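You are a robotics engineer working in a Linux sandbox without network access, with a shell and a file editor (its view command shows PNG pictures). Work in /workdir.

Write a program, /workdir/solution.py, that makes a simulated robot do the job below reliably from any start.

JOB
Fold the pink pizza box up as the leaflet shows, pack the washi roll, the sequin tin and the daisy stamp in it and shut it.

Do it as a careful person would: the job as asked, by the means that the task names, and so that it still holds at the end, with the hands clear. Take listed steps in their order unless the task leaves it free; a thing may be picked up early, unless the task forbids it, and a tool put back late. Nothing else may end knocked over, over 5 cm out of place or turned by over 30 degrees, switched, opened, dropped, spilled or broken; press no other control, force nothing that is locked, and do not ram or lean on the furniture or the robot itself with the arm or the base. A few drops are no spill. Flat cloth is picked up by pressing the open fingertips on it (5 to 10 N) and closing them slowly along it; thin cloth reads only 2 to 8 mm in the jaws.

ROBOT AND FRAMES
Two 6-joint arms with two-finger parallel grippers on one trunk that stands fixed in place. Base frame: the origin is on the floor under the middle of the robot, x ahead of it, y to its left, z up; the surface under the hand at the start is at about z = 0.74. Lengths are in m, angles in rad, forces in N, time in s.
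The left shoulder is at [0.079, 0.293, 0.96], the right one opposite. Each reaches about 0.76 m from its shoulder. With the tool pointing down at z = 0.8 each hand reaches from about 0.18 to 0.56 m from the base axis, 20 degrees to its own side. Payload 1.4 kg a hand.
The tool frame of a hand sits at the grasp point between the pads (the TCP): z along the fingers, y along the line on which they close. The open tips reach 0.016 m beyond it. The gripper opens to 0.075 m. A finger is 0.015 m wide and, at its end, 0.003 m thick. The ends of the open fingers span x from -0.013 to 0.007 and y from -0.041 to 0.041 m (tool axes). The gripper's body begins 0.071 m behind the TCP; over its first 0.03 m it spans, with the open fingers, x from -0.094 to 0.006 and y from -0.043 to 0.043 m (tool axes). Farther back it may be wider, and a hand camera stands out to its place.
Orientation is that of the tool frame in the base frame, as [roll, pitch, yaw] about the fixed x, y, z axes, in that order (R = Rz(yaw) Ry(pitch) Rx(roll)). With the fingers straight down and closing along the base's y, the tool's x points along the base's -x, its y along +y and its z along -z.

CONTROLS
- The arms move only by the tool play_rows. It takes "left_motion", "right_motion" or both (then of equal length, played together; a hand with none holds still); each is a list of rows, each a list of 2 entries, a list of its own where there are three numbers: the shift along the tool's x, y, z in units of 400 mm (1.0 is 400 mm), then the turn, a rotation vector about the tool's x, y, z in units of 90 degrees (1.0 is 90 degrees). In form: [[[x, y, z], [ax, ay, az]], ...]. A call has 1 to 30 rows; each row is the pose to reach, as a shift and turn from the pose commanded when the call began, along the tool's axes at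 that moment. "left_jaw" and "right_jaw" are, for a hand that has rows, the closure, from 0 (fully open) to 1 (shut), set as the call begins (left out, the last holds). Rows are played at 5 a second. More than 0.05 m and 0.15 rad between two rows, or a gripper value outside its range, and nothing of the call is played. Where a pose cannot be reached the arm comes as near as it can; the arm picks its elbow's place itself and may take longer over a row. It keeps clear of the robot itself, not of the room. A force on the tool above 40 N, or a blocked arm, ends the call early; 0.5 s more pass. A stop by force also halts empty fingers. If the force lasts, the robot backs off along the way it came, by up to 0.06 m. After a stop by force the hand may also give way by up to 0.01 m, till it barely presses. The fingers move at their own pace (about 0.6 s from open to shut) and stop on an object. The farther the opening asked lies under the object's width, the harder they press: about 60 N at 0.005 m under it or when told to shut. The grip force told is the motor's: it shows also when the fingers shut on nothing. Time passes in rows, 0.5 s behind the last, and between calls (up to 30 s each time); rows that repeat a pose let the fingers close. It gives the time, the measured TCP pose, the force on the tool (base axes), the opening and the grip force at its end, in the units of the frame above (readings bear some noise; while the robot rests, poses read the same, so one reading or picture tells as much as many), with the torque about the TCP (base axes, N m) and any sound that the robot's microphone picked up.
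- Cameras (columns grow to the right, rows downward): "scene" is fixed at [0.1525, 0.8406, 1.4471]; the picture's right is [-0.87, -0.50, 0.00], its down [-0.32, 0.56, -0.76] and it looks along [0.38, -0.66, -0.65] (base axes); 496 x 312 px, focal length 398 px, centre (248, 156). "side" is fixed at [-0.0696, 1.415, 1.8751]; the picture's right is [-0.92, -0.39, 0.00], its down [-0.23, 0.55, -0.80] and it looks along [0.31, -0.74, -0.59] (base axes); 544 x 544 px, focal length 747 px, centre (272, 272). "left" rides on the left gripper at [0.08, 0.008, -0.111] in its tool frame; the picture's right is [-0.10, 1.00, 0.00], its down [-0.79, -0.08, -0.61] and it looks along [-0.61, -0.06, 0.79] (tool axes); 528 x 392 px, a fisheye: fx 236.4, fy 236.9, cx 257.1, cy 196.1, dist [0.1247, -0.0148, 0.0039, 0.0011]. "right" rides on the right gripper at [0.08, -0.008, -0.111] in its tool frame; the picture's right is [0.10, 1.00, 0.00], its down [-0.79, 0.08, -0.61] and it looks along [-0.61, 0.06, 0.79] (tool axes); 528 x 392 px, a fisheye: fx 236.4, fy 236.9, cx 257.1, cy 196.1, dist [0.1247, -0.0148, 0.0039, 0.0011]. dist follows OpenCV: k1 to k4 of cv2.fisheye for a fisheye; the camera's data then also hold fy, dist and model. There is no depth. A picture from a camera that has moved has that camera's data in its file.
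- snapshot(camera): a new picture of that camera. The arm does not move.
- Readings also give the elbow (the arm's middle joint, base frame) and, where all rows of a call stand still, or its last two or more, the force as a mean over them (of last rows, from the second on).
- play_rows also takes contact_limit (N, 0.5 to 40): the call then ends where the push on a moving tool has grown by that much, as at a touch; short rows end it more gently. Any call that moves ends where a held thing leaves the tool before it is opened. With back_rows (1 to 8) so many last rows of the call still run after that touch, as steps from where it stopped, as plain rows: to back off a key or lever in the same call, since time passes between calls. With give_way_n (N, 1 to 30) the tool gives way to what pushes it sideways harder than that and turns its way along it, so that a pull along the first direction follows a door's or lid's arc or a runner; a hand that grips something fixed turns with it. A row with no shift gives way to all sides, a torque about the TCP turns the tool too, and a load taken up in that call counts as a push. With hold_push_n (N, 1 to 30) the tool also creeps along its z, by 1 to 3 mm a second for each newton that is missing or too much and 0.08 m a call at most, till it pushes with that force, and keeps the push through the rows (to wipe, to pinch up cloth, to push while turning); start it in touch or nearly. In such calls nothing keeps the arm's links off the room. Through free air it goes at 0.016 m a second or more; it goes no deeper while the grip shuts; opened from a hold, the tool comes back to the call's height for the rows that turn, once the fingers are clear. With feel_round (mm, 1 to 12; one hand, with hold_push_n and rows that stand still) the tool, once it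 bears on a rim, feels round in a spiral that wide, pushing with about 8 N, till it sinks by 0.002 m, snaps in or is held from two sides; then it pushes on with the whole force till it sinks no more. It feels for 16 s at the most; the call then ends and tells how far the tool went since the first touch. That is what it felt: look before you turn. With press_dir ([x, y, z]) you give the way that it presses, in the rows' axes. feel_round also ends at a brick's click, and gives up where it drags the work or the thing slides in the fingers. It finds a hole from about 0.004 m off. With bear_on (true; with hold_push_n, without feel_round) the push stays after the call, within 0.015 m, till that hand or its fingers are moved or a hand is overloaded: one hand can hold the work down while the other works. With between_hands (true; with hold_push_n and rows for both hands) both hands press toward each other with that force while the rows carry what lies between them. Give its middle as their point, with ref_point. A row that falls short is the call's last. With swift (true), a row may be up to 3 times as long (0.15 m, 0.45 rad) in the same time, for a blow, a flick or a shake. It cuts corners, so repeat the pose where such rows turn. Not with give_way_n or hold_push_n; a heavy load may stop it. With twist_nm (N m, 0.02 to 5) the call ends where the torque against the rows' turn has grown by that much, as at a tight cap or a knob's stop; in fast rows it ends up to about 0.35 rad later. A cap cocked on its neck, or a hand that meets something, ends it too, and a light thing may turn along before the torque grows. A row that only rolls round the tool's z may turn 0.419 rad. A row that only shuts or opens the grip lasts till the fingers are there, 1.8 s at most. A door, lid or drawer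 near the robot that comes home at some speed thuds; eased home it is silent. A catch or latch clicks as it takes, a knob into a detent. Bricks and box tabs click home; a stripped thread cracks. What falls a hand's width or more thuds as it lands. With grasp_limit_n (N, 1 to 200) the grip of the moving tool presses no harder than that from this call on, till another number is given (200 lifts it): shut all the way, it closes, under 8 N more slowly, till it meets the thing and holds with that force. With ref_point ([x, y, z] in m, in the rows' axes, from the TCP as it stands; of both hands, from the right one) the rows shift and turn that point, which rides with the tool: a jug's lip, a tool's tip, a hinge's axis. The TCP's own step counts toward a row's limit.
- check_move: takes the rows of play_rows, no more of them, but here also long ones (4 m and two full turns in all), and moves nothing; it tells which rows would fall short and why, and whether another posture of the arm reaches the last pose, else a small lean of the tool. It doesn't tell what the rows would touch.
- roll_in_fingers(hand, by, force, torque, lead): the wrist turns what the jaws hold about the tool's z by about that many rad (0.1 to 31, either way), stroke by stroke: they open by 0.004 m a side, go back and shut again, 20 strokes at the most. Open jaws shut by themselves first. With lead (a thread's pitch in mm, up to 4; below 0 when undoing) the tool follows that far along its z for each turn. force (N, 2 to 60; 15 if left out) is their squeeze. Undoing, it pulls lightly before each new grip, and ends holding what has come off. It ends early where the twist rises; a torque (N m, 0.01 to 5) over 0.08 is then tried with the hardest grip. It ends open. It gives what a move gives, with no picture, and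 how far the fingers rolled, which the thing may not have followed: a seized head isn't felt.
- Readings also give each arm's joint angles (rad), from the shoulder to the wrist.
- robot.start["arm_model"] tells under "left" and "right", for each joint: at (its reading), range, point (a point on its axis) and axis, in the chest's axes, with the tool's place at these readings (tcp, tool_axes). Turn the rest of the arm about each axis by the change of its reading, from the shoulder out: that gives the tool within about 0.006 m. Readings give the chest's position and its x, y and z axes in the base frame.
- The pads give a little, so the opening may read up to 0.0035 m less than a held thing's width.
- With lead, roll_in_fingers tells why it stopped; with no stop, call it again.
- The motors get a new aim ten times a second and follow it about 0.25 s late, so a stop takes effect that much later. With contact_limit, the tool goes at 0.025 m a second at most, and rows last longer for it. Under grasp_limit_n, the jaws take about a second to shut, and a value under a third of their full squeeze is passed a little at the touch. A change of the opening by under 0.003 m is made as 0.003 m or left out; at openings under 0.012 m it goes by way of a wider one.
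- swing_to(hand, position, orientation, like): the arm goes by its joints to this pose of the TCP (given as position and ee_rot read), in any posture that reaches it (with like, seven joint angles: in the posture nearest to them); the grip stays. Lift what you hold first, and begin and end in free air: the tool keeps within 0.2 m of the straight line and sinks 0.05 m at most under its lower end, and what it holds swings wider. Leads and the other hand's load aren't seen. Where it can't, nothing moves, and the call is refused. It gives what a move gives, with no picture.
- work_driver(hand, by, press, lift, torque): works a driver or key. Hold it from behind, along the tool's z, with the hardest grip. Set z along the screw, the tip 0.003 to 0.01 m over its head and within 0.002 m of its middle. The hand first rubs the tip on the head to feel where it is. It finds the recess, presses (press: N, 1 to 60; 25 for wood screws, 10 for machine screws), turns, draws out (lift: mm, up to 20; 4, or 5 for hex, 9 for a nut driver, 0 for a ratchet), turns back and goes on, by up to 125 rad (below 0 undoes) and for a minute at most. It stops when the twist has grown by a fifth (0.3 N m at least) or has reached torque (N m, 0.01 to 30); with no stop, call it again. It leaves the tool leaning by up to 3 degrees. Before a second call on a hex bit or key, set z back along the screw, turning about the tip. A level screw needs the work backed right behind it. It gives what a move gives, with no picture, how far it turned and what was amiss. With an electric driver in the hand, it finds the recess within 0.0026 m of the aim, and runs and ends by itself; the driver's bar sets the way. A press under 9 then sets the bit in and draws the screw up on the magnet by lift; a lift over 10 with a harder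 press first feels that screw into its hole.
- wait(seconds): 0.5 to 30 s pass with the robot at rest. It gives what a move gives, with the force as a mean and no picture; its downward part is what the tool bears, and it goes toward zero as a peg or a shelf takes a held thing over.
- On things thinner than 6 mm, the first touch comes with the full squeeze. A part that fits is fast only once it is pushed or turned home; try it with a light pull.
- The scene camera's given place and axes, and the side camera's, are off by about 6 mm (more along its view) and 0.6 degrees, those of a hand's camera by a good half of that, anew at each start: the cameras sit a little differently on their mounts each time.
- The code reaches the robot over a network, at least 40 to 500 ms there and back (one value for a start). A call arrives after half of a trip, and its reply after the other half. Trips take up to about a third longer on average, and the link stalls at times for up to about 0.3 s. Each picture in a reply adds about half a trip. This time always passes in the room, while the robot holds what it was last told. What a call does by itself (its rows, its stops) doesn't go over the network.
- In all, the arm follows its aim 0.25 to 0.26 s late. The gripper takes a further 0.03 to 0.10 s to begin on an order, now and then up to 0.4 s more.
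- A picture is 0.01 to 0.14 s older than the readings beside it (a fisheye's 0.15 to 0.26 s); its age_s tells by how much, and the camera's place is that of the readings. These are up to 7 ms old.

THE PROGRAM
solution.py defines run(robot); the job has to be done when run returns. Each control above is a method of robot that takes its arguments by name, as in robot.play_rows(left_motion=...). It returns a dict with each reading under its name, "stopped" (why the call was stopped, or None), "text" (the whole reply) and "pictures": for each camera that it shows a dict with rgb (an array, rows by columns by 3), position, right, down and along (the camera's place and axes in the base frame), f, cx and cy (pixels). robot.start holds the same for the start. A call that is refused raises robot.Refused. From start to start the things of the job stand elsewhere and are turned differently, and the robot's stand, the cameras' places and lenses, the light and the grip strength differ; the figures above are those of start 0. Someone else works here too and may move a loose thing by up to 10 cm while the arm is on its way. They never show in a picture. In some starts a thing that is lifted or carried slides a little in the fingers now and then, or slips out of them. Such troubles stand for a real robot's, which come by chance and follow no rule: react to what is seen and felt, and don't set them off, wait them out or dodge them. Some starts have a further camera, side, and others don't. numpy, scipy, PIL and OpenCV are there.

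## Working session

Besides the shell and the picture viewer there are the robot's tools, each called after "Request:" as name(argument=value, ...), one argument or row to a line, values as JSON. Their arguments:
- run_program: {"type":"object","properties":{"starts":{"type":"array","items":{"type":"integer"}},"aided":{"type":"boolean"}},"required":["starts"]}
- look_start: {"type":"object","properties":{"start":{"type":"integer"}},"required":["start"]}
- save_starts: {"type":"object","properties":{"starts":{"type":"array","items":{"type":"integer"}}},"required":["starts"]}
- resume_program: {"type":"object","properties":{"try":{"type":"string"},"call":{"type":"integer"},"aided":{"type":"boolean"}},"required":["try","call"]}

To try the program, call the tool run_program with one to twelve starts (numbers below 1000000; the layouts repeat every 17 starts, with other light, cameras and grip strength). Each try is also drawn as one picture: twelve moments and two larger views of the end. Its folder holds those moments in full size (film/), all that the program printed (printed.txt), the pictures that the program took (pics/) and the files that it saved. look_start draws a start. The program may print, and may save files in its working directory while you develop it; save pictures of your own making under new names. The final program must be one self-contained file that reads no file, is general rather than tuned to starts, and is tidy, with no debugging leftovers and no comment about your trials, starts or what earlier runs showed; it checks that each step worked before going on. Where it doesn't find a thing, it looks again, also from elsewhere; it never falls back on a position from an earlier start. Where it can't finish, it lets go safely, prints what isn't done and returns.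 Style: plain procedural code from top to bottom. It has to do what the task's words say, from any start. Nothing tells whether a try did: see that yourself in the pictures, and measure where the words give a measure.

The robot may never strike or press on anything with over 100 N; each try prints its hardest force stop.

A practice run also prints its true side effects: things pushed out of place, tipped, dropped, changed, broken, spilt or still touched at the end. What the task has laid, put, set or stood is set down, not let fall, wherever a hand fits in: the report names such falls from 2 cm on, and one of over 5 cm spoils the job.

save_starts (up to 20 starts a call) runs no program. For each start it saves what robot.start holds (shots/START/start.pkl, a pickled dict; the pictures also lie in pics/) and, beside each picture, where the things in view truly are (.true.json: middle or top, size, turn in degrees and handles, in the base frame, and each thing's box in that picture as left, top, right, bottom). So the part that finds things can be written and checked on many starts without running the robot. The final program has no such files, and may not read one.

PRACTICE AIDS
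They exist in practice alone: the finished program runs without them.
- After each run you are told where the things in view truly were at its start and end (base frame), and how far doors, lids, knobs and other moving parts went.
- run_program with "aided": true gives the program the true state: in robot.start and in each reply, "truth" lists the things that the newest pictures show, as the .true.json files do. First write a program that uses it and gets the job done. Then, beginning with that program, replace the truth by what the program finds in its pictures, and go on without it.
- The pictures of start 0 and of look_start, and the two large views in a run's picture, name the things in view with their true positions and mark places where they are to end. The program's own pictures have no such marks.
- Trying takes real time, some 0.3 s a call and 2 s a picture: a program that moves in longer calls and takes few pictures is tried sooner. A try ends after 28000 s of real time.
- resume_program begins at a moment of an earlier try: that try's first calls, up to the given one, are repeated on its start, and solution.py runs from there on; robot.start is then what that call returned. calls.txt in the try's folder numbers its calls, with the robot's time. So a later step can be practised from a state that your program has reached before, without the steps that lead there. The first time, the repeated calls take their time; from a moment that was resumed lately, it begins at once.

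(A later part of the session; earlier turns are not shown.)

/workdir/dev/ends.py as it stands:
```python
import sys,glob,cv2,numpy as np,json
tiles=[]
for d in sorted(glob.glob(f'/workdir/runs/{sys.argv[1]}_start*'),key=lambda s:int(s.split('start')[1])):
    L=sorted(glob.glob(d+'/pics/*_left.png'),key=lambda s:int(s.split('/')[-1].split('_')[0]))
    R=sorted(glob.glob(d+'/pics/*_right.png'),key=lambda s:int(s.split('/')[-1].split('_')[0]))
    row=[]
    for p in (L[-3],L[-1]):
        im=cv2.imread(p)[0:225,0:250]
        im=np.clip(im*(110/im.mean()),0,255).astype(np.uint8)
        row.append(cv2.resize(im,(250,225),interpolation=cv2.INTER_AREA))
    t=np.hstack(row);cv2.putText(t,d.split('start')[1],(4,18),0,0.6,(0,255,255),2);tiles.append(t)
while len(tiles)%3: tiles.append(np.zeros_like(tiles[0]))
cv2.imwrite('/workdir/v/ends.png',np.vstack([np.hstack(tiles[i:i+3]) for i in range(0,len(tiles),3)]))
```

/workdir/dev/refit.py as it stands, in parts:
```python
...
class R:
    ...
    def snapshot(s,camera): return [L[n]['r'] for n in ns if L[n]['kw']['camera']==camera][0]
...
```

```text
truly, at the end (base frame, m): pink pizza box middle [0.415, 0.167, 0.741], turned 9.0 degrees; pink pizza box left back ear middle [0.356, 0.225, 0.766], turned to 89.4 degrees (shut 90.0, open 0.0); pink pizza box left front ear middle [0.378, 0.095, 0.766], turned to 89.6 degrees (shut 90.0, open 0.0); pink pizza box back wall middle [0.405, 0.237, 0.766], turned to 87.3 degrees (shut 90.0, open 0.0); pink pizza box wall top middle [0.425, 0.102, 0.79], turned to 86.4 degrees (shut 90.0, open 0.0); pink pizza box front wall middle [0.425, 0.099, 0.766], turned to 89.4 degrees (shut 90.0, open 0.0); pink pizza box lid flap middle [0.424, 0.11, 0.771], turned to 87.4 degrees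 (shut 90.0, open 0.0); pink pizza box inner wall middle [0.424, 0.106, 0.766], turned to 92.7 degrees (shut 90.0, open 0.0); pink pizza box left side middle [0.339, 0.156, 0.766], turned to 89.2 degrees (shut 90.0, open 0.0); pink pizza box left lid wing middle [0.343, 0.161, 0.772], turned to 89.3 degrees (shut 90.0, open 0.0); pink pizza box lid middle [0.414, 0.174, 0.79], turned to 92.1 degrees (shut 90.0, open 0.0); pink pizza box right front ear middle [0.472, 0.109, 0.766], turned to 89.6 degrees (shut 90.0, open 0.0); goods tray middle [0.519, -0.079, 0.746], turned 100.0 degrees; pink pizza box right lid wing middle [0.486, 0.182, 0.772], turned to 89.8 degrees (shut 90.0, open 0.0); pink pizza box right side middle [0.491, 0.179, 0.766], turned to 89.2 degrees (shut 90.0, open 0.0)
truly, parts that move: pink pizza box right back ear turns from 90 (shut) to 0 (open) degrees: 0 at the start, -13.6 to 148.3 on the way, 89.4 at the end; pink pizza box right side turns from 90 (shut) to 0 (open) degrees: -0 at the start, -0 to 142.7 on the way, 89.2 at the end; pink pizza box right lid wing turns from 90 (shut) to 0 (open) degrees: 0 at the start, 0 to 151.7 on the way, 89.8 at the end; pink pizza box right front ear turns from 90 (shut) to 0 (open) degrees: -0 at the start, -13.3 to 147.7 on the way, 89.6 at the end; pink pizza box back wall turns from 90 (shut) to 0 (open) degrees: -0 at the start, -1.8 to 90.5 on the way, 87.3 at the end; pink pizza box lid turns from 90 (shut) to 0 (open) degrees: 0 at the start, -0.3 to 92.1 on the way, 92.1 at the end; pink pizza box lid flap turns from 90 (shut) to 0 (open) degrees: 0 at the start, -4.2 to 111.5 on the way, 87.4 at the end; pink pizza box front wall turns from 90 (shut) to 0 (open) degrees: -0 at the start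, -0.2 to 90.9 on the way, 89.4 at the end

start 2001: the program ran to its end; ended at 1288 s after 491 calls; force stops 1, the hardest at 40 N; side effects: none; picture: runs/100_start2001/film.png
truly, at the start (base frame, m): pink pizza box middle [0.477, 0.243, 0.741], turned 16.0 degrees; washi roll middle [0.566, -0.067, 0.752], turned 75.0 degrees; pink pizza box inside top [0.476, 0.244, 0.743], turned 16.0 degrees; sequin tin middle [0.503, -0.025, 0.752], turned 87.0 degrees; daisy stamp middle [0.428, -0.026, 0.753], turned 67.0 degrees; pink pizza box left side middle [0.38, 0.215, 0.741], turned to -0.0 degrees (shut 90.0, open 0.0); pink pizza box left back ear middle [0.355, 0.304, 0.741], turned to 0.0 degrees (shut 90.0, open 0.0); goods tray middle [0.5, -0.037, 0.746], turned 75.0 degrees; pink pizza box left front ear middle [0.407, 0.124, 0.741], turned to -0.0 degrees (shut 90.0, open 0.0); pink pizza box back wall middle [0.451, 0.332, 0.741], turned to -0.0 degrees (shut 90.0, open 0.0); pink pizza box left lid wing middle [0.339, 0.395, 0.741], turned to 0.0 degrees (shut 90.0, open 0.0); pink pizza box front wall middle [0.503, 0.153, 0.741], turned to -0.0 degrees (shut 90.0, open 0.0); pink pizza box wall top middle [0.51, 0.127, 0.741], turned to -0.0 degrees (shut 90.0, open 0.0); pink pizza box lid middle [0.427, 0.417, 0.741], turned to 0.0 degrees (shut 90.0, open 0.0); pink pizza box inner wall middle [0.518, 0.101, 0.741], turned to 0.0 degrees (shut 90.0, open 0.0); pink pizza box right side middle [0.574, 0.271, 0.741], turned to -0.0 degrees (shut 90.0, open 0.0)
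truly, at the end (base frame, m): pink pizza box middle [0.42, 0.171, 0.741], turned 9.0 degrees; daisy stamp middle [0.449, 0.16, 0.752], turned -6.0 degrees; pink pizza box left back ear middle [0.361, 0.228, 0.766], turned to 89.6 degrees (shut 90.0, open 0.0); pink pizza box left front ear middle [0.383, 0.098, 0.766], turned to 89.6 degrees (shut 90.0, open 0.0); pink pizza box back wall middle [0.409, 0.239, 0.766], turned to 89.8 degrees (shut 90.0, open 0.0); pink pizza box wall top middle [0.43, 0.105, 0.79], turned to 87.5 degrees (shut 90.0, open 0.0); pink pizza box front wall middle [0.43, 0.102, 0.766], turned to 89.4 degrees (shut 90.0, open 0.0); pink pizza box inner wall middle [0.429, 0.109, 0.766], turned to 91.7 degrees (shut 90.0, open 0.0); pink pizza box lid flap middle [0.429, 0.112, 0.768], turned to 89.1 degrees (shut 90.0, open 0.0); goods tray middle [0.493, -0.039, 0.746], turned 79.0 degrees; pink pizza box left side middle [0.344, 0.159, 0.766], turned to 89.2 degrees (shut 90.0, open 0.0); pink pizza box left lid wing middle [0.348, 0.162, 0.771], turned to 88.7 degrees (shut 90.0, open 0.0); pink pizza box lid middle [0.419, 0.176, 0.789], turned to 91.0 degrees (shut 90.0, open 0.0); pink pizza box right front ear middle [0.477, 0.113, 0.766], turned to 89.6 degrees (shut 90.0, open 0.0); pink pizza box right lid wing middle [0.491, 0.184, 0.771], turned to 89.9 degrees (shut 90.0, open 0.0); pink pizza box right side middle [0.496, 0.182, 0.766], turned to 89.2 degrees (shut 90.0, open 0.0)
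truly, parts that move: pink pizza box left side turns from 90 (shut) to 0 (open) degrees: -0 at the start, -0.1 to 142.2 on the way, 89.2 at the end; pink pizza box left back ear turns from 90 (shut) to 0 (open) degrees: 0 at the start, -12.5 to 148.2 on the way, 89.6 at the end; pink pizza box left front ear turns from 90 (shut) to 0 (open) degrees: -0 at the start, -12.2 to 148.2 on the way, 89.6 at the end; pink pizza box back wall turns from 90 (shut) to 0 (open) degrees: -0 at the start, -0.8 to 90.5 on the way, 89.8 at the end; pink pizza box left lid wing turns from 90 (shut) to 0 (open) degrees: 0 at the start, -0.2 to 151 on the way, 88.7 at the end; pink pizza box front wall turns from 90 (shut) to 0 (open) degrees: -0 at the start, -0.5 to 91.1 on the way, 89.4 at the end; pink pizza box wall top turns from 90 (shut) to 0 (open) degrees: -0 at the start, -0.2 to 97.5 on the way, 87.5 at the end; pink pizza box lid turns from 90 (shut) to 0 (open) degrees: 0 at the start, -1.7 to 91 on the way, 91 at the end
Tried to fold the left side up, but a move ended early (stopped in row 15 (right hand): the force on the tool passed its limit at 40 N (the readings are from after the stop); the commanded pose is now the measured one).

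start 3002: the program ran to its end; ended at 1253 s after 472 calls; force stops 0; side effects: none; picture: runs/100_start3002/film.png
truly, at the start (base frame, m): pink pizza box middle [0.416, 0.132, 0.741], turned -28.0 degrees; washi roll middle [0.412, -0.125, 0.752], turned -61.0 degrees; pink pizza box inside top [0.416, 0.134, 0.743], turned -28.0 degrees; sequin tin middle [0.487, -0.111, 0.752], turned -49.0 degrees; daisy stamp middle [0.54, -0.058, 0.753], turned -69.0 degrees; pink pizza box left front ear middle [0.282, 0.095, 0.741], turned to -0.0 degrees (shut 90.0, open 0.0); pink pizza box left side middle [0.326, 0.179, 0.741], turned to -0.0 degrees (shut 90.0, open 0.0); pink pizza box front wall middle [0.372, 0.05, 0.741], turned to -0.0 degrees (shut 90.0, open 0.0); pink pizza box wall top middle [0.36, 0.025, 0.741], turned to -0.0 degrees (shut 90.0, open 0.0); pink pizza box inner wall middle [0.347, 0.001, 0.741], turned to 0.0 degrees (shut 90.0, open 0.0); pink pizza box left back ear middle [0.369, 0.261, 0.741], turned to 0.0 degrees (shut 90.0, open 0.0); pink pizza box back wall middle [0.459, 0.215, 0.741], turned to -0.0 degrees (shut 90.0, open 0.0); goods tray middle [0.481, -0.1, 0.746], turned -61.0 degrees; pink pizza box right front ear middle [0.461, 0.002, 0.741], turned to -0.0 degrees (shut 90.0, open 0.0); pink pizza box right side middle [0.505, 0.086, 0.741], turned to -0.0 degrees (shut 90.0, open 0.0); pink pizza box left lid wing middle [0.421, 0.337, 0.741], turned to 0.0 degrees (shut 90.0, open 0.0)
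truly, at the end (base frame, m): pink pizza box middle [0.418, 0.17, 0.741], turned 9.0 degrees; washi roll middle [0.411, 0.208, 0.751], turned 10.0 degrees; pink pizza box inside top [0.418, 0.172, 0.743], turned 9.0 degrees; sequin tin middle [0.395, 0.159, 0.751], turned 40.0 degrees; daisy stamp middle [0.448, 0.17, 0.752], turned -97.0 degrees; pink pizza box left back ear middle [0.359, 0.228, 0.766], turned to 89.4 degrees (shut 90.0, open 0.0); pink pizza box left front ear middle [0.381, 0.098, 0.766], turned to 89.6 degrees (shut 90.0, open 0.0); pink pizza box back wall middle [0.408, 0.24, 0.766], turned to 87.3 degrees (shut 90.0, open 0.0); pink pizza box wall top middle [0.428, 0.105, 0.79], turned to 87.8 degrees (shut 90.0, open 0.0); pink pizza box front wall middle [0.428, 0.102, 0.766], turned to 89.4 degrees (shut 90.0, open 0.0); pink pizza box lid flap middle [0.427, 0.113, 0.772], turned to 87.5 degrees (shut 90.0, open 0.0); pink pizza box inner wall middle [0.427, 0.109, 0.766], turned to 91.3 degrees (shut 90.0, open 0.0); pink pizza box right back ear middle [0.458, 0.243, 0.766], turned to 89.4 degrees (shut 90.0, open 0.0); goods tray middle [0.482, -0.096, 0.746], turned -62.0 degrees; pink pizza box left side middle [0.342, 0.159, 0.766], turned to 89.2 degrees (shut 90.0, open 0.0); pink pizza box left lid wing middle [0.346, 0.164, 0.772], turned to 88.9 degrees (shut 90.0, open 0.0)
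truly, parts that move: pink pizza box left front ear turns from 90 (shut) to 0 (open) degrees: -0 at the start, -12 to 147.8 on the way, 89.6 at the end; pink pizza box left side turns from 90 (shut) to 0 (open) degrees: -0 at the start, -0.1 to 142.1 on the way, 89.2 at the end; pink pizza box front wall turns from 90 (shut) to 0 (open) degrees: -0 at the start, -0.2 to 91.2 on the way, 89.4 at the end; pink pizza box wall top turns from 90 (shut) to 0 (open) degrees: -0 at the start, -0.2 to 97.5 on the way, 87.8 at the end; pink pizza box inner wall turns from 90 (shut) to 0 (open) degrees: 0 at the start, 0 to 106.2 on the way, 91.3 at the end; pink pizza box left back ear turns from 90 (shut) to 0 (open) degrees: 0 at the start, -12.3 to 148.2 on the way, 89.4 at the end; pink pizza box back wall turns from 90 (shut) to 0 (open) degrees: -0 at the start, -0.8 to 90.6 on the way, 87.3 at the end; pink pizza box right front ear turns from 90 (shut) to 0 (open) degrees: -0 at the start, -12.2 to 148 on the way, 89.6 at the end

start 4003: the program ran to its end; ended at 1193 s after 440 calls; force stops 0; side effects: none; picture: runs/100_start4003/film.png
truly, at the start (base frame, m): pink pizza box middle [0.38, 0.124, 0.741], turned -89.0 degrees; washi roll middle [0.336, -0.255, 0.752], turned -18.0 degrees; pink pizza box inside top [0.382, 0.124, 0.743], turned -89.0 degrees; sequin tin middle [0.381, -0.194, 0.752], turned -6.0 degrees; daisy stamp middle [0.384, -0.119, 0.753], turned -26.0 degrees; pink pizza box front wall middle [0.287, 0.122, 0.741], turned to -0.0 degrees (shut 90.0, open 0.0); pink pizza box wall top middle [0.26, 0.121, 0.741], turned to -0.0 degrees (shut 90.0, open 0.0); pink pizza box inner wall middle [0.233, 0.121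, 0.741], turned to 0.0 degrees (shut 90.0, open 0.0); pink pizza box right front ear middle [0.288, 0.021, 0.741], turned to -0.0 degrees (shut 90.0, open 0.0); pink pizza box right side middle [0.383, 0.023, 0.741], turned to -0.0 degrees (shut 90.0, open 0.0); pink pizza box left front ear middle [0.283, 0.222, 0.741], turned to -0.0 degrees (shut 90.0, open 0.0); pink pizza box left side middle [0.378, 0.224, 0.741], turned to -0.0 degrees (shut 90.0, open 0.0); goods tray middle [0.37, -0.19, 0.746], turned -18.0 degrees; pink pizza box back wall middle [0.474, 0.126, 0.741], turned to -0.0 degrees (shut 90.0, open 0.0); pink pizza box right back ear middle [0.475, 0.025, 0.741], turned to 0.0 degrees (shut 90.0, open 0.0); pink pizza box left back ear middle [0.471, 0.226, 0.741], turned to 0.0 degrees (shut 90.0, open 0.0)
truly, at the end (base frame, m): pink pizza box middle [0.422, 0.174, 0.741], turned 9.0 degrees; pink pizza box left back ear middle [0.362, 0.231, 0.766], turned to 89.6 degrees (shut 90.0, open 0.0); pink pizza box back wall middle [0.411, 0.243, 0.766], turned to 89.9 degrees (shut 90.0, open 0.0); pink pizza box left front ear middle [0.386, 0.102, 0.766], turned to 89.6 degrees (shut 90.0, open 0.0); pink pizza box wall top middle [0.433, 0.109, 0.79], turned to 86.6 degrees (shut 90.0, open 0.0); pink pizza box front wall middle [0.433, 0.106, 0.766], turned to 89.4 degrees (shut 90.0, open 0.0); pink pizza box right back ear middle [0.461, 0.247, 0.766], turned to 89.6 degrees (shut 90.0, open 0.0); pink pizza box inner wall middle [0.432, 0.113, 0.766], turned to 92.5 degrees (shut 90.0, open 0.0); pink pizza box lid flap middle [0.431, 0.116, 0.767], turned to 88.8 degrees (shut 90.0, open 0.0); goods tray middle [0.373, -0.191, 0.746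], turned -18.0 degrees; pink pizza box lid middle [0.421, 0.179, 0.788], turned to 91.4 degrees (shut 90.0, open 0.0); pink pizza box left side middle [0.346, 0.162, 0.766], turned to 89.3 degrees (shut 90.0, open 0.0); pink pizza box left lid wing middle [0.35, 0.165, 0.77], turned to 88.5 degrees (shut 90.0, open 0.0); pink pizza box right front ear middle [0.48, 0.117, 0.766], turned to 89.6 degrees (shut 90.0, open 0.0); pink pizza box right lid wing middle [0.493, 0.188, 0.77], turned to 90.5 degrees (shut 90.0, open 0.0); pink pizza box right side middle [0.498, 0.187, 0.766], turned to 89.3 degrees (shut 90.0, open 0.0)
truly, parts that move: pink pizza box front wall turns from 90 (shut) to 0 (open) degrees: -0 at the start, -0 to 91.2 on the way, 89.4 at the end; pink pizza box wall top turns from 90 (shut) to 0 (open) degrees: -0 at the start, -0.3 to 97.7 on the way, 86.6 at the end; pink pizza box inner wall turns from 90 (shut) to 0 (open) degrees: 0 at the start, 0 to 108.9 on the way, 92.5 at the end; pink pizza box right front ear turns from 90 (shut) to 0 (open) degrees: -0 at the start, -12.5 to 148.3 on the way, 89.6 at the end; pink pizza box right side turns from 90 (shut) to 0 (open) degrees: -0 at the start, -0 to 142.3 on the way, 89.3 at the end; pink pizza box left front ear turns from 90 (shut) to 0 (open) degrees: -0 at the start, -11.9 to 148.6 on the way, 89.6 at the end; pink pizza box left side turns from 90 (shut) to 0 (open) degrees: -0 at the start, -0 to 142 on the way, 89.3 at the end; pink pizza box back wall turns from 90 (shut) to 0 (open) degrees: -0 at the start, -0.9 to 90.6 on the way, 89.9 at the end

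start 5004: the program ran to its end; ended at 1354 s after 471 calls; force stops 0; side effects: none; picture: runs/100_start5004/film.png
truly, at the start (base frame, m): pink pizza box middle [0.466, 0.123, 0.741], turned -88.0 degrees; washi roll middle [0.392, -0.301, 0.752], turned -34.0 degrees; pink pizza box inside top [0.467, 0.123, 0.743], turned -88.0 degrees; sequin tin middle [0.453, -0.255, 0.752], turned -22.0 degrees; daisy stamp middle [0.477, -0.185, 0.753], turned -42.0 degrees; pink pizza box inner wall middle [0.318, 0.117, 0.741], turned to 0.0 degrees (shut 90.0, open 0.0); pink pizza box wall top middle [0.345, 0.118, 0.741], turned to -0.0 degrees (shut 90.0, open 0.0); goods tray middle [0.443, -0.249, 0.746], turned -34.0 degrees; pink pizza box right front ear middle [0.375, 0.019, 0.741], turned to -0.0 degrees (shut 90.0, open 0.0); pink pizza box front wall middle [0.373, 0.119, 0.741], turned to -0.0 degrees (shut 90.0, open 0.0); pink pizza box left front ear middle [0.367, 0.22, 0.741], turned to -0.0 degrees (shut 90.0, open 0.0); pink pizza box right side middle [0.47, 0.023, 0.741], turned to -0.0 degrees (shut 90.0, open 0.0); pink pizza box left side middle [0.462, 0.224, 0.741], turned to -0.0 degrees (shut 90.0, open 0.0); pink pizza box right back ear middle [0.563, 0.027, 0.741], turned to 0.0 degrees (shut 90.0, open 0.0); pink pizza box back wall middle [0.559, 0.127, 0.741], turned to -0.0 degrees (shut 90.0, open 0.0); pink pizza box left back ear middle [0.554, 0.228, 0.741], turned to 0.0 degrees (shut 90.0, open 0.0)
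truly, at the end (base frame, m): pink pizza box middle [0.422, 0.171, 0.741], turned 8.0 degrees; sequin tin middle [0.392, 0.164, 0.751], turned 85.0 degrees; daisy stamp middle [0.452, 0.167, 0.752], turned 84.0 degrees; pink pizza box left back ear middle [0.364, 0.229, 0.766], turned to 89.6 degrees (shut 90.0, open 0.0); pink pizza box left front ear middle [0.385, 0.099, 0.766], turned to 89.6 degrees (shut 90.0, open 0.0); pink pizza box back wall middle [0.413, 0.239, 0.766], turned to 89.9 degrees (shut 90.0, open 0.0); pink pizza box wall top middle [0.432, 0.105, 0.79], turned to 86.4 degrees (shut 90.0, open 0.0); pink pizza box front wall middle [0.432, 0.102, 0.766], turned to 89.4 degrees (shut 90.0, open 0.0); pink pizza box inner wall middle [0.431, 0.109, 0.766], turned to 92.7 degrees (shut 90.0, open 0.0); pink pizza box lid flap middle [0.431, 0.112, 0.768], turned to 89.1 degrees (shut 90.0, open 0.0); pink pizza box left side middle [0.346, 0.16, 0.766], turned to 89.3 degrees (shut 90.0, open 0.0); pink pizza box left lid wing middle [0.35, 0.163, 0.77], turned to 88.3 degrees (shut 90.0, open 0.0); pink pizza box lid middle [0.422, 0.176, 0.788], turned to 91.1 degrees (shut 90.0, open 0.0); pink pizza box right front ear middle [0.479, 0.112, 0.766], turned to 89.6 degrees (shut 90.0, open 0.0); pink pizza box right lid wing middle [0.493, 0.183, 0.77], turned to 90.2 degrees (shut 90.0, open 0.0); pink pizza box right side middle [0.498, 0.181, 0.766], turned to 89.3 degrees (shut 90.0, open 0.0)
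truly, parts that move: pink pizza box inner wall turns from 90 (shut) to 0 (open) degrees: 0 at the start, 0 to 109.8 on the way, 92.7 at the end; pink pizza box wall top turns from 90 (shut) to 0 (open) degrees: -0 at the start, -0.3 to 97.6 on the way, 86.4 at the end; pink pizza box right front ear turns from 90 (shut) to 0 (open) degrees: -0 at the start, -12.2 to 147.6 on the way, 89.6 at the end; pink pizza box front wall turns from 90 (shut) to 0 (open) degrees: -0 at the start, -0 to 91.1 on the way, 89.4 at the end; pink pizza box left front ear turns from 90 (shut) to 0 (open) degrees: -0 at the start, -12 to 148.4 on the way, 89.6 at the end; pink pizza box right side turns from 90 (shut) to 0 (open) degrees: -0 at the start, -0 to 142.2 on the way, 89.3 at the end; pink pizza box left side turns from 90 (shut) to 0 (open) degrees: -0 at the start, -0 to 142.1 on the way, 89.3 at the end; pink pizza box right back ear turns from 90 (shut) to 0 (open) degrees: 0 at the start, -12.5 to 148.5 on the way, 89.6 at the end
Tried to pack the washi roll, but it didn't hold.

start 6005: the program ran to its end; ended at 1235 s after 452 calls; force stops 0; side effects: none; picture: runs/100_start6005/film.png
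truly, at the start (base frame, m): pink pizza box middle [0.273, 0.241, 0.741], turned -45.0 degrees; washi roll middle [0.293, -0.051, 0.752], turned -103.0 degrees; pink pizza box inside top [0.274, 0.243, 0.743], turned -45.0 degrees; sequin tin middle [0.357, -0.091, 0.752], turned -91.0 degrees; daisy stamp middle [0.432, -0.088, 0.753], turned -111.0 degrees; goods tray middle [0.36, -0.079, 0.746], turned -103.0 degrees; pink pizza box right front ear middle [0.277, 0.103, 0.741], turned to -0.0 degrees (shut 90.0, open 0.0); pink pizza box back wall middle [0.339, 0.307, 0.741], turned to -0.0 degrees (shut 90.0, open 0.0); pink pizza box right side middle [0.344, 0.17, 0.741], turned to -0.0 degrees (shut 90.0, open 0.0); pink pizza box inner wall middle [0.169, 0.137, 0.741], turned to -0.0 degrees (shut 90.0, open 0.0); pink pizza box right back ear middle [0.41, 0.236, 0.741], turned to 0.0 degrees (shut 90.0, open 0.0); pink pizza box wall top middle [0.188, 0.156, 0.741], turned to -0.0 degrees (shut 90.0, open 0.0); pink pizza box left side middle [0.202, 0.313, 0.741], turned to -0.0 degrees (shut 90.0, open 0.0); pink pizza box front wall middle [0.207, 0.175, 0.741], turned to -0.0 degrees (shut 90.0, open 0.0); pink pizza box left back ear middle [0.268, 0.378, 0.741], turned to 0.0 degrees (shut 90.0, open 0.0); pink pizza box lid middle [0.401, 0.369, 0.741], turned to 0.0 degrees (shut 90.0, open 0.0)
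truly, at the end (base frame, m): pink pizza box middle [0.422, 0.17, 0.741], turned 8.0 degrees; washi roll middle [0.415, 0.207, 0.751], turned -54.0 degrees; pink pizza box inside top [0.422, 0.171, 0.743], turned 8.0 degrees; sequin tin middle [0.396, 0.16, 0.751], turned -21.0 degrees; daisy stamp middle [0.454, 0.166, 0.752], turned 174.0 degrees; goods tray middle [0.363, -0.08, 0.746], turned -103.0 degrees; pink pizza box left back ear middle [0.363, 0.228, 0.766], turned to 89.6 degrees (shut 90.0, open 0.0); pink pizza box left front ear middle [0.385, 0.097, 0.766], turned to 89.6 degrees (shut 90.0, open 0.0); pink pizza box back wall middle [0.412, 0.238, 0.766], turned to 90.0 degrees (shut 90.0, open 0.0); pink pizza box wall top middle [0.432, 0.104, 0.79], turned to 87.0 degrees (shut 90.0, open 0.0); pink pizza box front wall middle [0.432, 0.101, 0.766], turned to 89.4 degrees (shut 90.0, open 0.0); pink pizza box inner wall middle [0.431, 0.108, 0.766], turned to 92.1 degrees (shut 90.0, open 0.0); pink pizza box right back ear middle [0.462, 0.242, 0.766], turned to 89.6 degrees (shut 90.0, open 0.0); pink pizza box lid flap middle [0.431, 0.111, 0.767], turned to 88.7 degrees (shut 90.0, open 0.0); pink pizza box left side middle [0.346, 0.158, 0.766], turned to 89.3 degrees (shut 90.0, open 0.0); pink pizza box left lid wing middle [0.35, 0.161, 0.77], turned to 87.7 degrees (shut 90.0, open 0.0)
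truly, parts that move: pink pizza box right front ear turns from 90 (shut) to 0 (open) degrees: -0 at the start, -12.2 to 147.7 on the way, 89.6 at the end; pink pizza box back wall turns from 90 (shut) to 0 (open) degrees: -0 at the start, -0.9 to 90.5 on the way, 90 at the end; pink pizza box right side turns from 90 (shut) to 0 (open) degrees: -0 at the start, -0.1 to 142.2 on the way, 89.3 at the end; pink pizza box inner wall turns from 90 (shut) to 0 (open) degrees: -0 at the start, -0 to 107.6 on the way, 92.1 at the end; pink pizza box right back ear turns from 90 (shut) to 0 (open) degrees: 0 at the start, -12.5 to 148.6 on the way, 89.6 at the end; pink pizza box wall top turns from 90 (shut) to 0 (open) degrees: -0 at the start, -0.3 to 97.6 on the way, 87 at the end; pink pizza box left side turns from 90 (shut) to 0 (open) degrees: -0 at the start, -0 to 141.9 on the way, 89.3 at the end; pink pizza box front wall turns from 90 (shut) to 0 (open) degrees: -0 at the start, -1.5 to 91.1 on the way, 89.4 at the end

start 7006: the program ran to its end; ended at 1351 s after 497 calls; force stops 0; side effects: none; picture: runs/100_start7006/film.png
truly, at the start (base frame, m): pink pizza box middle [0.424, 0.111, 0.741], turned 28.0 degrees; washi roll middle [0.486, -0.208, 0.752], turned 128.0 degrees; pink pizza box inside top [0.423, 0.112, 0.743], turned 28.0 degrees; sequin tin middle [0.414, -0.234, 0.752], turned 140.0 degrees; daisy stamp middle [0.37, -0.294, 0.753], turned 120.0 degrees; pink pizza box left side middle [0.335, 0.064, 0.741], turned to -0.0 degrees (shut 90.0, open 0.0); goods tray middle [0.422, -0.243, 0.746], turned 128.0 degrees; pink pizza box left back ear middle [0.292, 0.146, 0.741], turned to 0.0 degrees (shut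 90.0, open 0.0); pink pizza box left front ear middle [0.379, -0.02, 0.741], turned to -0.0 degrees (shut 90.0, open 0.0); pink pizza box back wall middle [0.38, 0.193, 0.741], turned to -0.0 degrees (shut 90.0, open 0.0); pink pizza box front wall middle [0.467, 0.028, 0.741], turned to -0.0 degrees (shut 90.0, open 0.0); pink pizza box left lid wing middle [0.258, 0.232, 0.741], turned to 0.0 degrees (shut 90.0, open 0.0); pink pizza box wall top middle [0.48, 0.004, 0.741], turned to -0.0 degrees (shut 90.0, open 0.0); pink pizza box lid middle [0.339, 0.271, 0.741], turned to 0.0 degrees (shut 90.0, open 0.0); pink pizza box inner wall middle [0.492, -0.02, 0.741], turned to 0.0 degrees (shut 90.0, open 0.0); pink pizza box right side middle [0.513, 0.157, 0.741], turned to -0.0 degrees (shut 90.0, open 0.0)
truly, at the end (base frame, m): pink pizza box middle [0.421, 0.17, 0.741], turned 9.0 degrees; washi roll middle [0.411, 0.207, 0.751], turned -146.0 degrees; pink pizza box inside top [0.421, 0.171, 0.743], turned 9.0 degrees; sequin tin middle [0.392, 0.16, 0.751], turned -114.0 degrees; daisy stamp middle [0.452, 0.162, 0.752], turned 174.0 degrees; pink pizza box left back ear middle [0.361, 0.226, 0.766], turned to 89.6 degrees (shut 90.0, open 0.0); pink pizza box back wall middle [0.41, 0.238, 0.766], turned to 89.9 degrees (shut 90.0, open 0.0); pink pizza box wall top middle [0.432, 0.104, 0.79], turned to 86.5 degrees (shut 90.0, open 0.0); pink pizza box front wall middle [0.432, 0.101, 0.766], turned to 89.4 degrees (shut 90.0, open 0.0); pink pizza box inner wall middle [0.431, 0.108, 0.766], turned to 92.6 degrees (shut 90.0, open 0.0); pink pizza box right back ear middle [0.46, 0.243, 0.766], turned to 89.6 degrees (shut 90.0, open 0.0); pink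 pizza box lid flap middle [0.431, 0.112, 0.768], turned to 89.2 degrees (shut 90.0, open 0.0); pink pizza box left side middle [0.345, 0.157, 0.766], turned to 89.2 degrees (shut 90.0, open 0.0); pink pizza box left lid wing middle [0.349, 0.16, 0.771], turned to 88.8 degrees (shut 90.0, open 0.0); pink pizza box lid middle [0.42, 0.175, 0.789], turned to 91.0 degrees (shut 90.0, open 0.0); pink pizza box right lid wing middle [0.492, 0.184, 0.771], turned to 90.0 degrees (shut 90.0, open 0.0)
truly, parts that move: pink pizza box left side turns from 90 (shut) to 0 (open) degrees: -0 at the start, -0.1 to 141.7 on the way, 89.2 at the end; pink pizza box left back ear turns from 90 (shut) to 0 (open) degrees: 0 at the start, -11.4 to 148.2 on the way, 89.6 at the end; pink pizza box left front ear turns from 90 (shut) to 0 (open) degrees: -0 at the start, -11.2 to 148.5 on the way, 89.6 at the end; pink pizza box back wall turns from 90 (shut) to 0 (open) degrees: -0 at the start, -1.2 to 90.6 on the way, 89.9 at the end; pink pizza box front wall turns from 90 (shut) to 0 (open) degrees: -0 at the start, -1.8 to 91 on the way, 89.4 at the end; pink pizza box left lid wing turns from 90 (shut) to 0 (open) degrees: 0 at the start, -0.7 to 151 on the way, 88.8 at the end; pink pizza box wall top turns from 90 (shut) to 0 (open) degrees: -0 at the start, -0.1 to 97.6 on the way, 86.5 at the end; pink pizza box lid turns from 90 (shut) to 0 (open) degrees: 0 at the start, -1 to 91 on the way, 91 at the end
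Tried to roll the inner wall over, but a move ended early (right hand out of reach, approached as far as the arm can: row 1 (row 1: the arm can't take that pose from this posture; short by 0.0 m and 0.052 rad)).
```

```bash
cd /workdir && python3 dev/ends.py 100; grep -n -i "stop\|force" runs/100_start2001/calls.txt | head; sed -n 25,60p runs/100_start2001/calls.txt | cut -c1-160; ls runs/100_start2001/pics | head -70 | grep png | tr '\n' ' '
```

```text
25 64.4 s play_rows
26 70.5 s play_rows
27 72.2 s play_rows
28 73.4 s play_rows
29 77.1 s play_rows
30 78.5 s play_rows
31 80.7 s play_rows
32 82.1 s play_rows
33 84.3 s play_rows
34 85.3 s play_rows
35 89.0 s play_rows
36 89.8 s swing_to
37 90.8 s play_rows
38 96.5 s play_rows
39 97.3 s swing_to
40 99.3 s play_rows
41 99.4 s snapshot
42 99.5 s snapshot
43 99.7 s snapshot
44 99.9 s snapshot
45 110.1 s play_rows
46 111.8 s play_rows
47 113.0 s play_rows
48 117.5 s play_rows
49 118.5 s play_rows
50 119.7 s play_rows
51 122.4 s play_rows
52 122.5 s snapshot
53 122.7 s snapshot
54 122.8 s snapshot
55 123.0 s snapshot
56 131.1 s play_rows
57 132.7 s play_rows
58 133.9 s play_rows
59 138.7 s play_rows
60 139.7 s play_rows
000_left.png 000_right.png 000_scene.png 000_side.png 002_scene.png 003_side.png 004_left.png 005_right.png 008_right.png 009_right.png 012_right.png 015_right.png 018_right.png 022_left.png 023_left.png 026_left.png 029_left.png 032_left.png 055_scene.png 056_side.png 057_left.png 058_right.png 068_left.png 069_right.png 070_scene.png 071_side.png 081_left.png 082_right.png 083_scene.png 084_side.png 094_left.png 095_right.png 096_scene.png 097_side.png 106_left.png 
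```

View /workdir/v/ends.png

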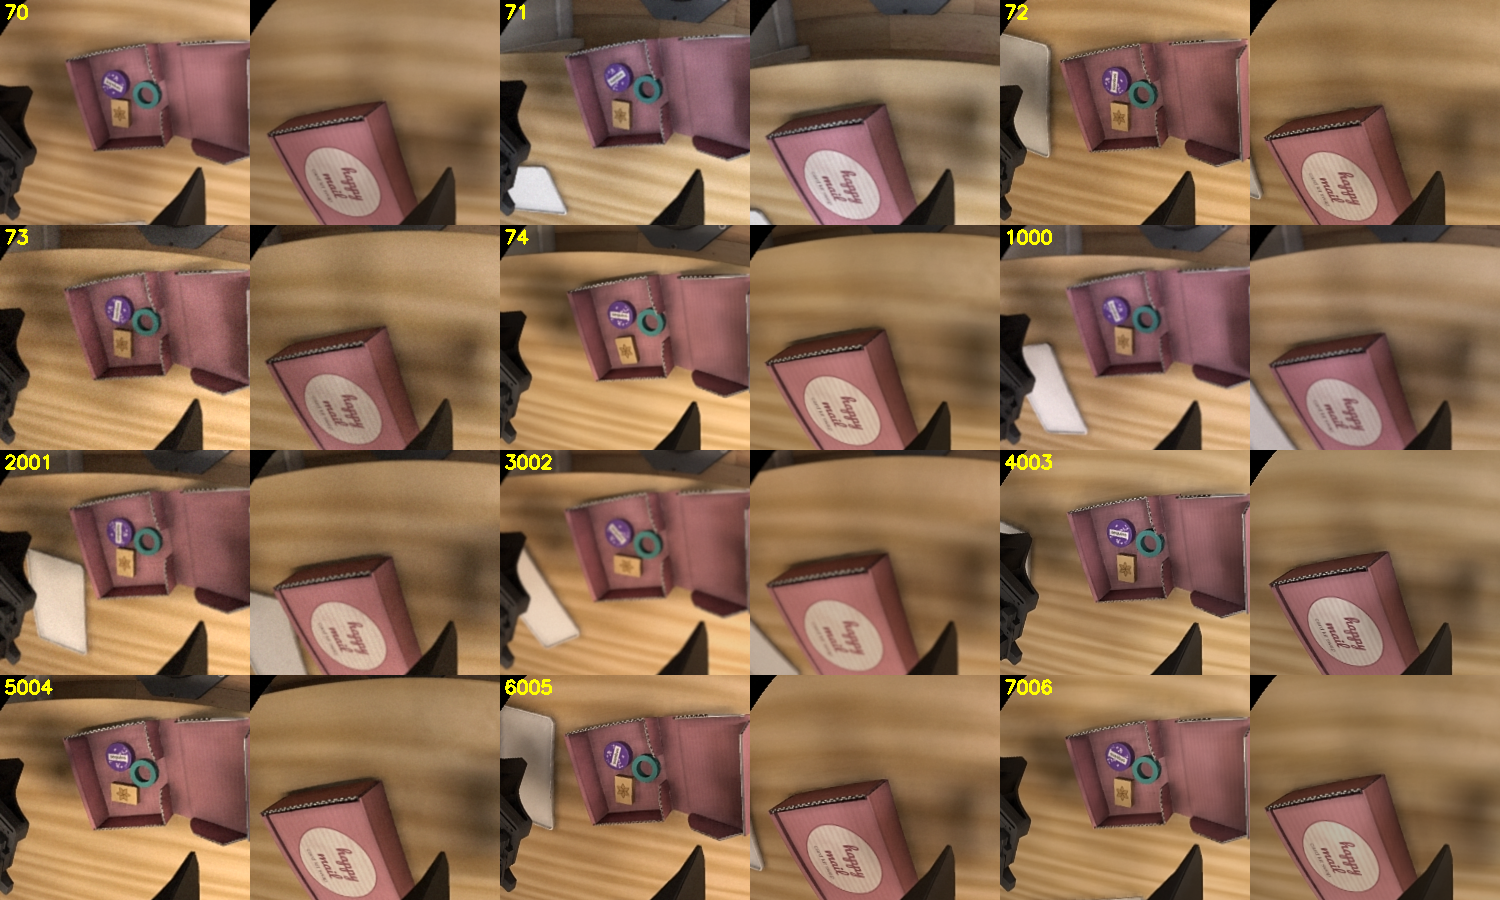

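```bash
cd /workdir && cmp solution.py old/solution_099.py && cat > solution.py <<'E'
def run(robot):
    s = robot.start
    print(s["text"][:1500])
    for cam in ("scene", "side", "right", "left"):
        robot.snapshot(camera=cam)
E
```

```text
(no output)
```

Request:
resume_program(
  try="100_start2001",
  call=29,
  aided=true,
)

```text
start 2001: the program ran to its end; ended at 78 s after 4 calls; force stops 1, the hardest at 40 N; side effects: swap box lid is still touched; picture: runs/101_start2001/film.png
truly, at the start (base frame, m): pink pizza box middle [0.477, 0.243, 0.741], turned 16.0 degrees; washi roll middle [0.566, -0.067, 0.752], turned 75.0 degrees; pink pizza box inside top [0.476, 0.244, 0.743], turned 16.0 degrees; sequin tin middle [0.503, -0.025, 0.752], turned 87.0 degrees; daisy stamp middle [0.428, -0.026, 0.753], turned 67.0 degrees; pink pizza box left side middle [0.38, 0.215, 0.741], turned to -0.0 degrees (shut 90.0, open 0.0); pink pizza box left back ear middle [0.355, 0.304, 0.741], turned to 0.0 degrees (shut 90.0, open 0.0); goods tray middle [0.5, -0.037, 0.746], turned 75.0 degrees; pink pizza box left front ear middle [0.407, 0.124, 0.741], turned to -0.0 degrees (shut 90.0, open 0.0); pink pizza box back wall middle [0.451, 0.332, 0.741], turned to -0.0 degrees (shut 90.0, open 0.0); pink pizza box left lid wing middle [0.339, 0.395, 0.741], turned to 0.0 degrees (shut 90.0, open 0.0); pink pizza box front wall middle [0.503, 0.153, 0.741], turned to -0.0 degrees (shut 90.0, open 0.0); pink pizza box wall top middle [0.51, 0.127, 0.741], turned to -0.0 degrees (shut 90.0, open 0.0); pink pizza box lid middle [0.427, 0.417, 0.741], turned to 0.0 degrees (shut 90.0, open 0.0); pink pizza box inner wall middle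 [0.518, 0.101, 0.741], turned to 0.0 degrees (shut 90.0, open 0.0); pink pizza box right side middle [0.574, 0.271, 0.741], turned to -0.0 degrees (shut 90.0, open 0.0)
truly, at the end (base frame, m): pink pizza box middle [0.468, 0.249, 0.742], turned 1.0 degrees; pink pizza box inside top [0.468, 0.25, 0.743], turned 1.0 degrees; sequin tin middle [0.503, -0.025, 0.752], turned 87.0 degrees; daisy stamp middle [0.428, -0.026, 0.753], turned 67.0 degrees; pink pizza box left side middle [0.367, 0.247, 0.742], turned to 0.0 degrees (shut 90.0, open 0.0); pink pizza box lid middle [0.465, 0.43, 0.741], turned to 0.0 degrees (shut 90.0, open 0.0); pink pizza box back wall middle [0.466, 0.342, 0.741], turned to -0.0 degrees (shut 90.0, open 0.0); pink pizza box left front ear middle [0.369, 0.152, 0.742], turned to 0.2 degrees (shut 90.0, open 0.0); pink pizza box right lid wing middle [0.555, 0.434, 0.742], turned to 0.2 degrees (shut 90.0, open 0.0); pink pizza box left lid wing middle [0.375, 0.431, 0.742], turned to 0.2 degrees (shut 90.0, open 0.0); pink pizza box right back ear middle [0.567, 0.343, 0.742], turned to 0.2 degrees (shut 90.0, open 0.0); pink pizza box left back ear middle [0.366, 0.34, 0.742], turned to 0.1 degrees (shut 90.0, open 0.0); pink pizza box lid flap middle [0.463, 0.513, 0.742], turned to 0.0 degrees (shut 90.0, open 0.0); pink pizza box front wall middle [0.47, 0.155, 0.742], turned to 0.0 degrees (shut 90.0, open 0.0); pink pizza box right side middle [0.569, 0.25, 0.742], turned to 0.1 degrees (shut 90.0, open 0.0); pink pizza box wall top middle [0.47, 0.128, 0.742], turned to -0.0 degrees (shut 90.0, open 0.0)
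truly, parts that move: pink pizza box left side turns from 90 (shut) to 0 (open) degrees: -0 at the start, -0 to -0 on the way, 0 at the end; pink pizza box left back ear turns from 90 (shut) to 0 (open) degrees: 0 at the start, 0 to 0.1 on the way, 0.1 at the end; pink pizza box left front ear turns from 90 (shut) to 0 (open) degrees: -0 at the start, -0 to 0.2 on the way, 0.2 at the end; pink pizza box back wall turns from 90 (shut) to 0 (open) degrees: -0 at the start, -0 to -0 on the way, -0 at the end; pink pizza box left lid wing turns from 90 (shut) to 0 (open) degrees: 0 at the start, 0 to 0.2 on the way, 0.2 at the end; pink pizza box front wall turns from 90 (shut) to 0 (open) degrees: -0 at the start, -0 to -0 on the way, 0 at the end; pink pizza box wall top turns from 90 (shut) to 0 (open) degrees: -0 at the start, -0 to -0 on the way, -0 at the end; pink pizza box lid turns from 90 (shut) to 0 (open) degrees: 0 at the start, 0 to 0 on the way, 0 at the end
time: 77.1
left_position: [0.4713, 0.3881, 0.7579]
left_ee_rot: [3.114, 0.152, -2.96]
left_wrist_force: [2.0, -0.2, 3.0]
left_wrist_torque: [-0.04, 0.02, -0.01]
left_finger_gap: 0.0
left_gripper_force: 41.8
left_joint angles: [-0.199, 0.831, 0.0, 1.548, 0.609, 1.597, -0.017]
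left_elbow: [0.2711, 0.3419, 1.138]
right_position: [0.3219, 0.2413, 0.7697]
right_ee_rot: [3.101, 0.648, -2.099]
right_wrist_force: [-0.2, -1.0, 0.2]
right_wrist_torque: [-0.05, -0.04, -0.01]
right_finger_gap: 0.0
right_gripper_force: 0.0
right_joint angles: [1.117, 1.105, 0.0, 1.075, 0.312, 1.576, 0.059]
right_elbow: [0.172, -0.0699, 1.0789]
left joints allow a turn about the tool's z of: [2.094, -2.094]
right joints allow a turn about the tool's z of: [1.92, -2.094]
chest position: [-0.0001, -0.0001, 0.9599]
chest axes: [[1.0, 0.0, 0.0001], [0.0, 1.0, 0.0001], [-0.0001, -0.0001, 1.0]]
stops so far: 1, the hardest at 40 N
stopped in row 15 (right hand): the force on the tool passed its limit at 40 N (the readings are from after the stop); the commanded pose is now the measured one
```

View /workdir/runs/101_start2001/film.png

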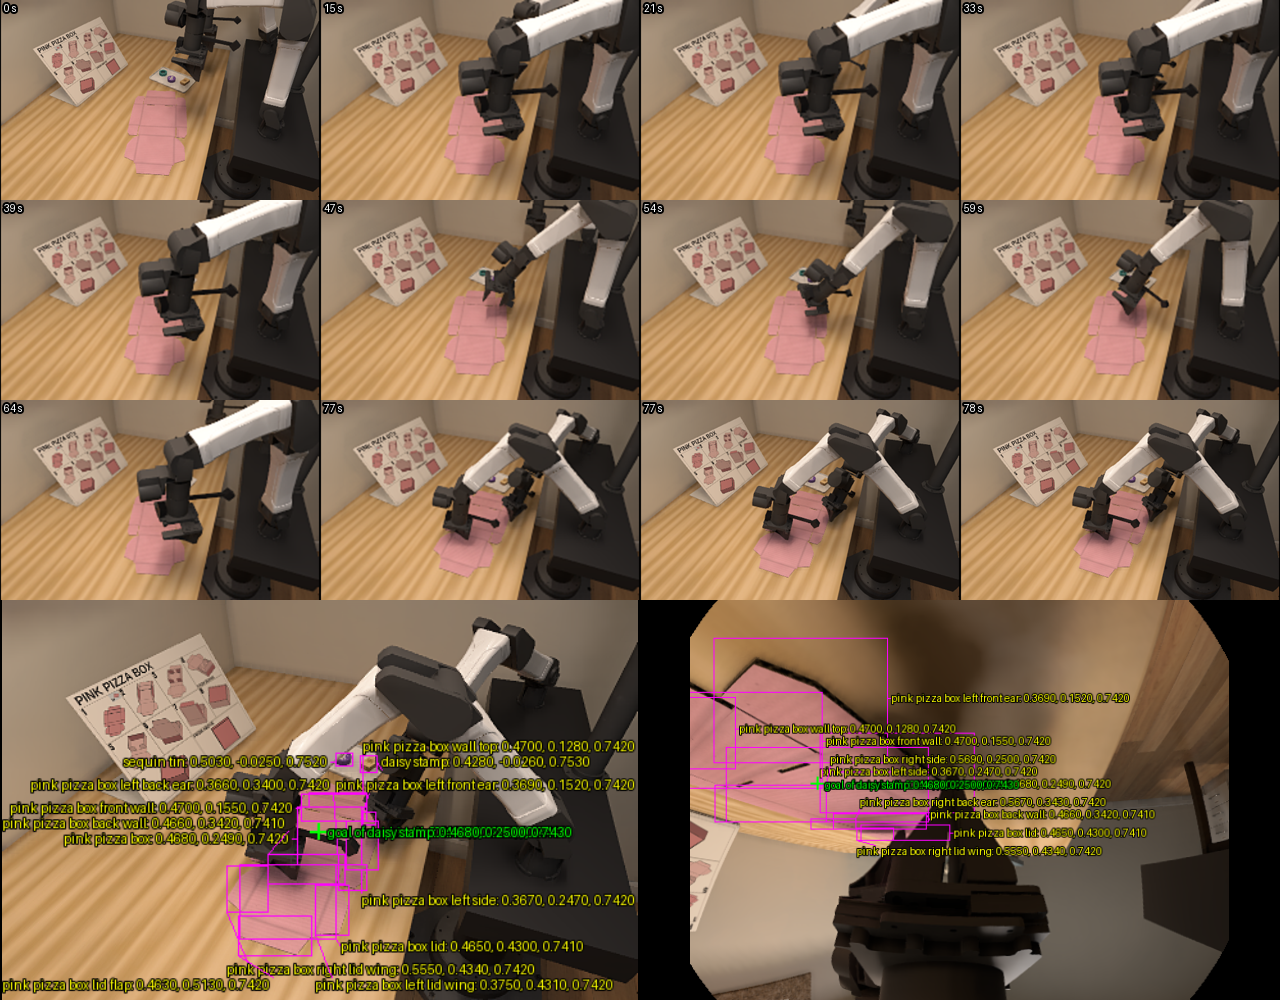

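```bash
cd /workdir && cp old/solution_099.py solution.py && ls runs/101_start2001/pics && cat dev/body.py && python3 - <<'E'
import cv2,glob,numpy as np
ims=[cv2.imread(p) for p in sorted(glob.glob('/workdir/runs/101_start2001/pics/*.png')) if 'scene' in p or 'side' in p]
print([i.shape for i in ims])
ims=ims[-2:]
ims=[cv2.resize(i,None,fx=700/i.shape[0],fy=700/i.shape[0],interpolation=cv2.INTER_CUBIC) for i in ims]
cv2.imwrite('/workdir/v/a.png',np.clip(np.hstack(ims).astype(float)**0.7*5.5,0,255))
E
```

```text
042_scene.json
042_scene.png
043_side.json
043_side.png
044_right.json
044_right.png
045_left.json
045_left.png
import sys,glob,pickle; sys.path.insert(0,'/workdir/dev')
from harness import *
best={}
for d in sum((sorted(glob.glob(f'/workdir/runs/{a}*/log.pkl')) for a in sys.argv[1:]),[]):
    for e in pickle.load(open(d,'rb')):
        if e['name']!='play_rows' or 'stack' not in e: continue
        o=e['rig']['ordered'];kw=e['kw']
        st=[s for s in e['stack'] if s[0] not in('do_step','play','ask','follow','<listcomp>','<lambda>')]
        for h in HANDS:
            if h+'_motion' not in kw: continue
            key=(h,)+tuple(s[0] for s in st[:3]);n=len(kw[h+'_motion'])
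            for k in sorted({*range(0,n,3),n-1}):
                t=o[h]@pose(np.array(kw[h+'_motion'][k][0])*0.4,spin(np.array(kw[h+'_motion'][k][1])*np.pi/2))@inverse(TIP_TO_TCP)
                c,r=arm_balls(h,t);c=c[:12];r=r[:12]
                g=np.hypot(np.maximum(c[:,0],0),np.maximum(np.abs(c[:,1])-0.2,0))-r;i=g.argmin()
                b=best.setdefault(key,{})
                if g[i]<b.get(d,(1,))[0]: b[d]=(g[i],e['n'],i,c[i],any('body' in str(v) and 'reach' in k2 for k2,v in e['r'].items()))
for key,b in best.items():
    d=min(b,key=lambda d:b[d][0]);g,c,i,p,_=b[d]
    if g<0.185: print(key,' '.join('%.0f%s'%(v[0]*1e3,'!'*v[4]) for v in b.values()),'|',d.split('/')[-2],c,'ball',i,np.round(p*1e3))
[(312, 496, 3), (544, 544, 3)][ WARN:0@0.155] global loadsave.cpp:1063 imwrite_ Unsupported depth image for selected encoder is fallbacked to CV_8U.
```

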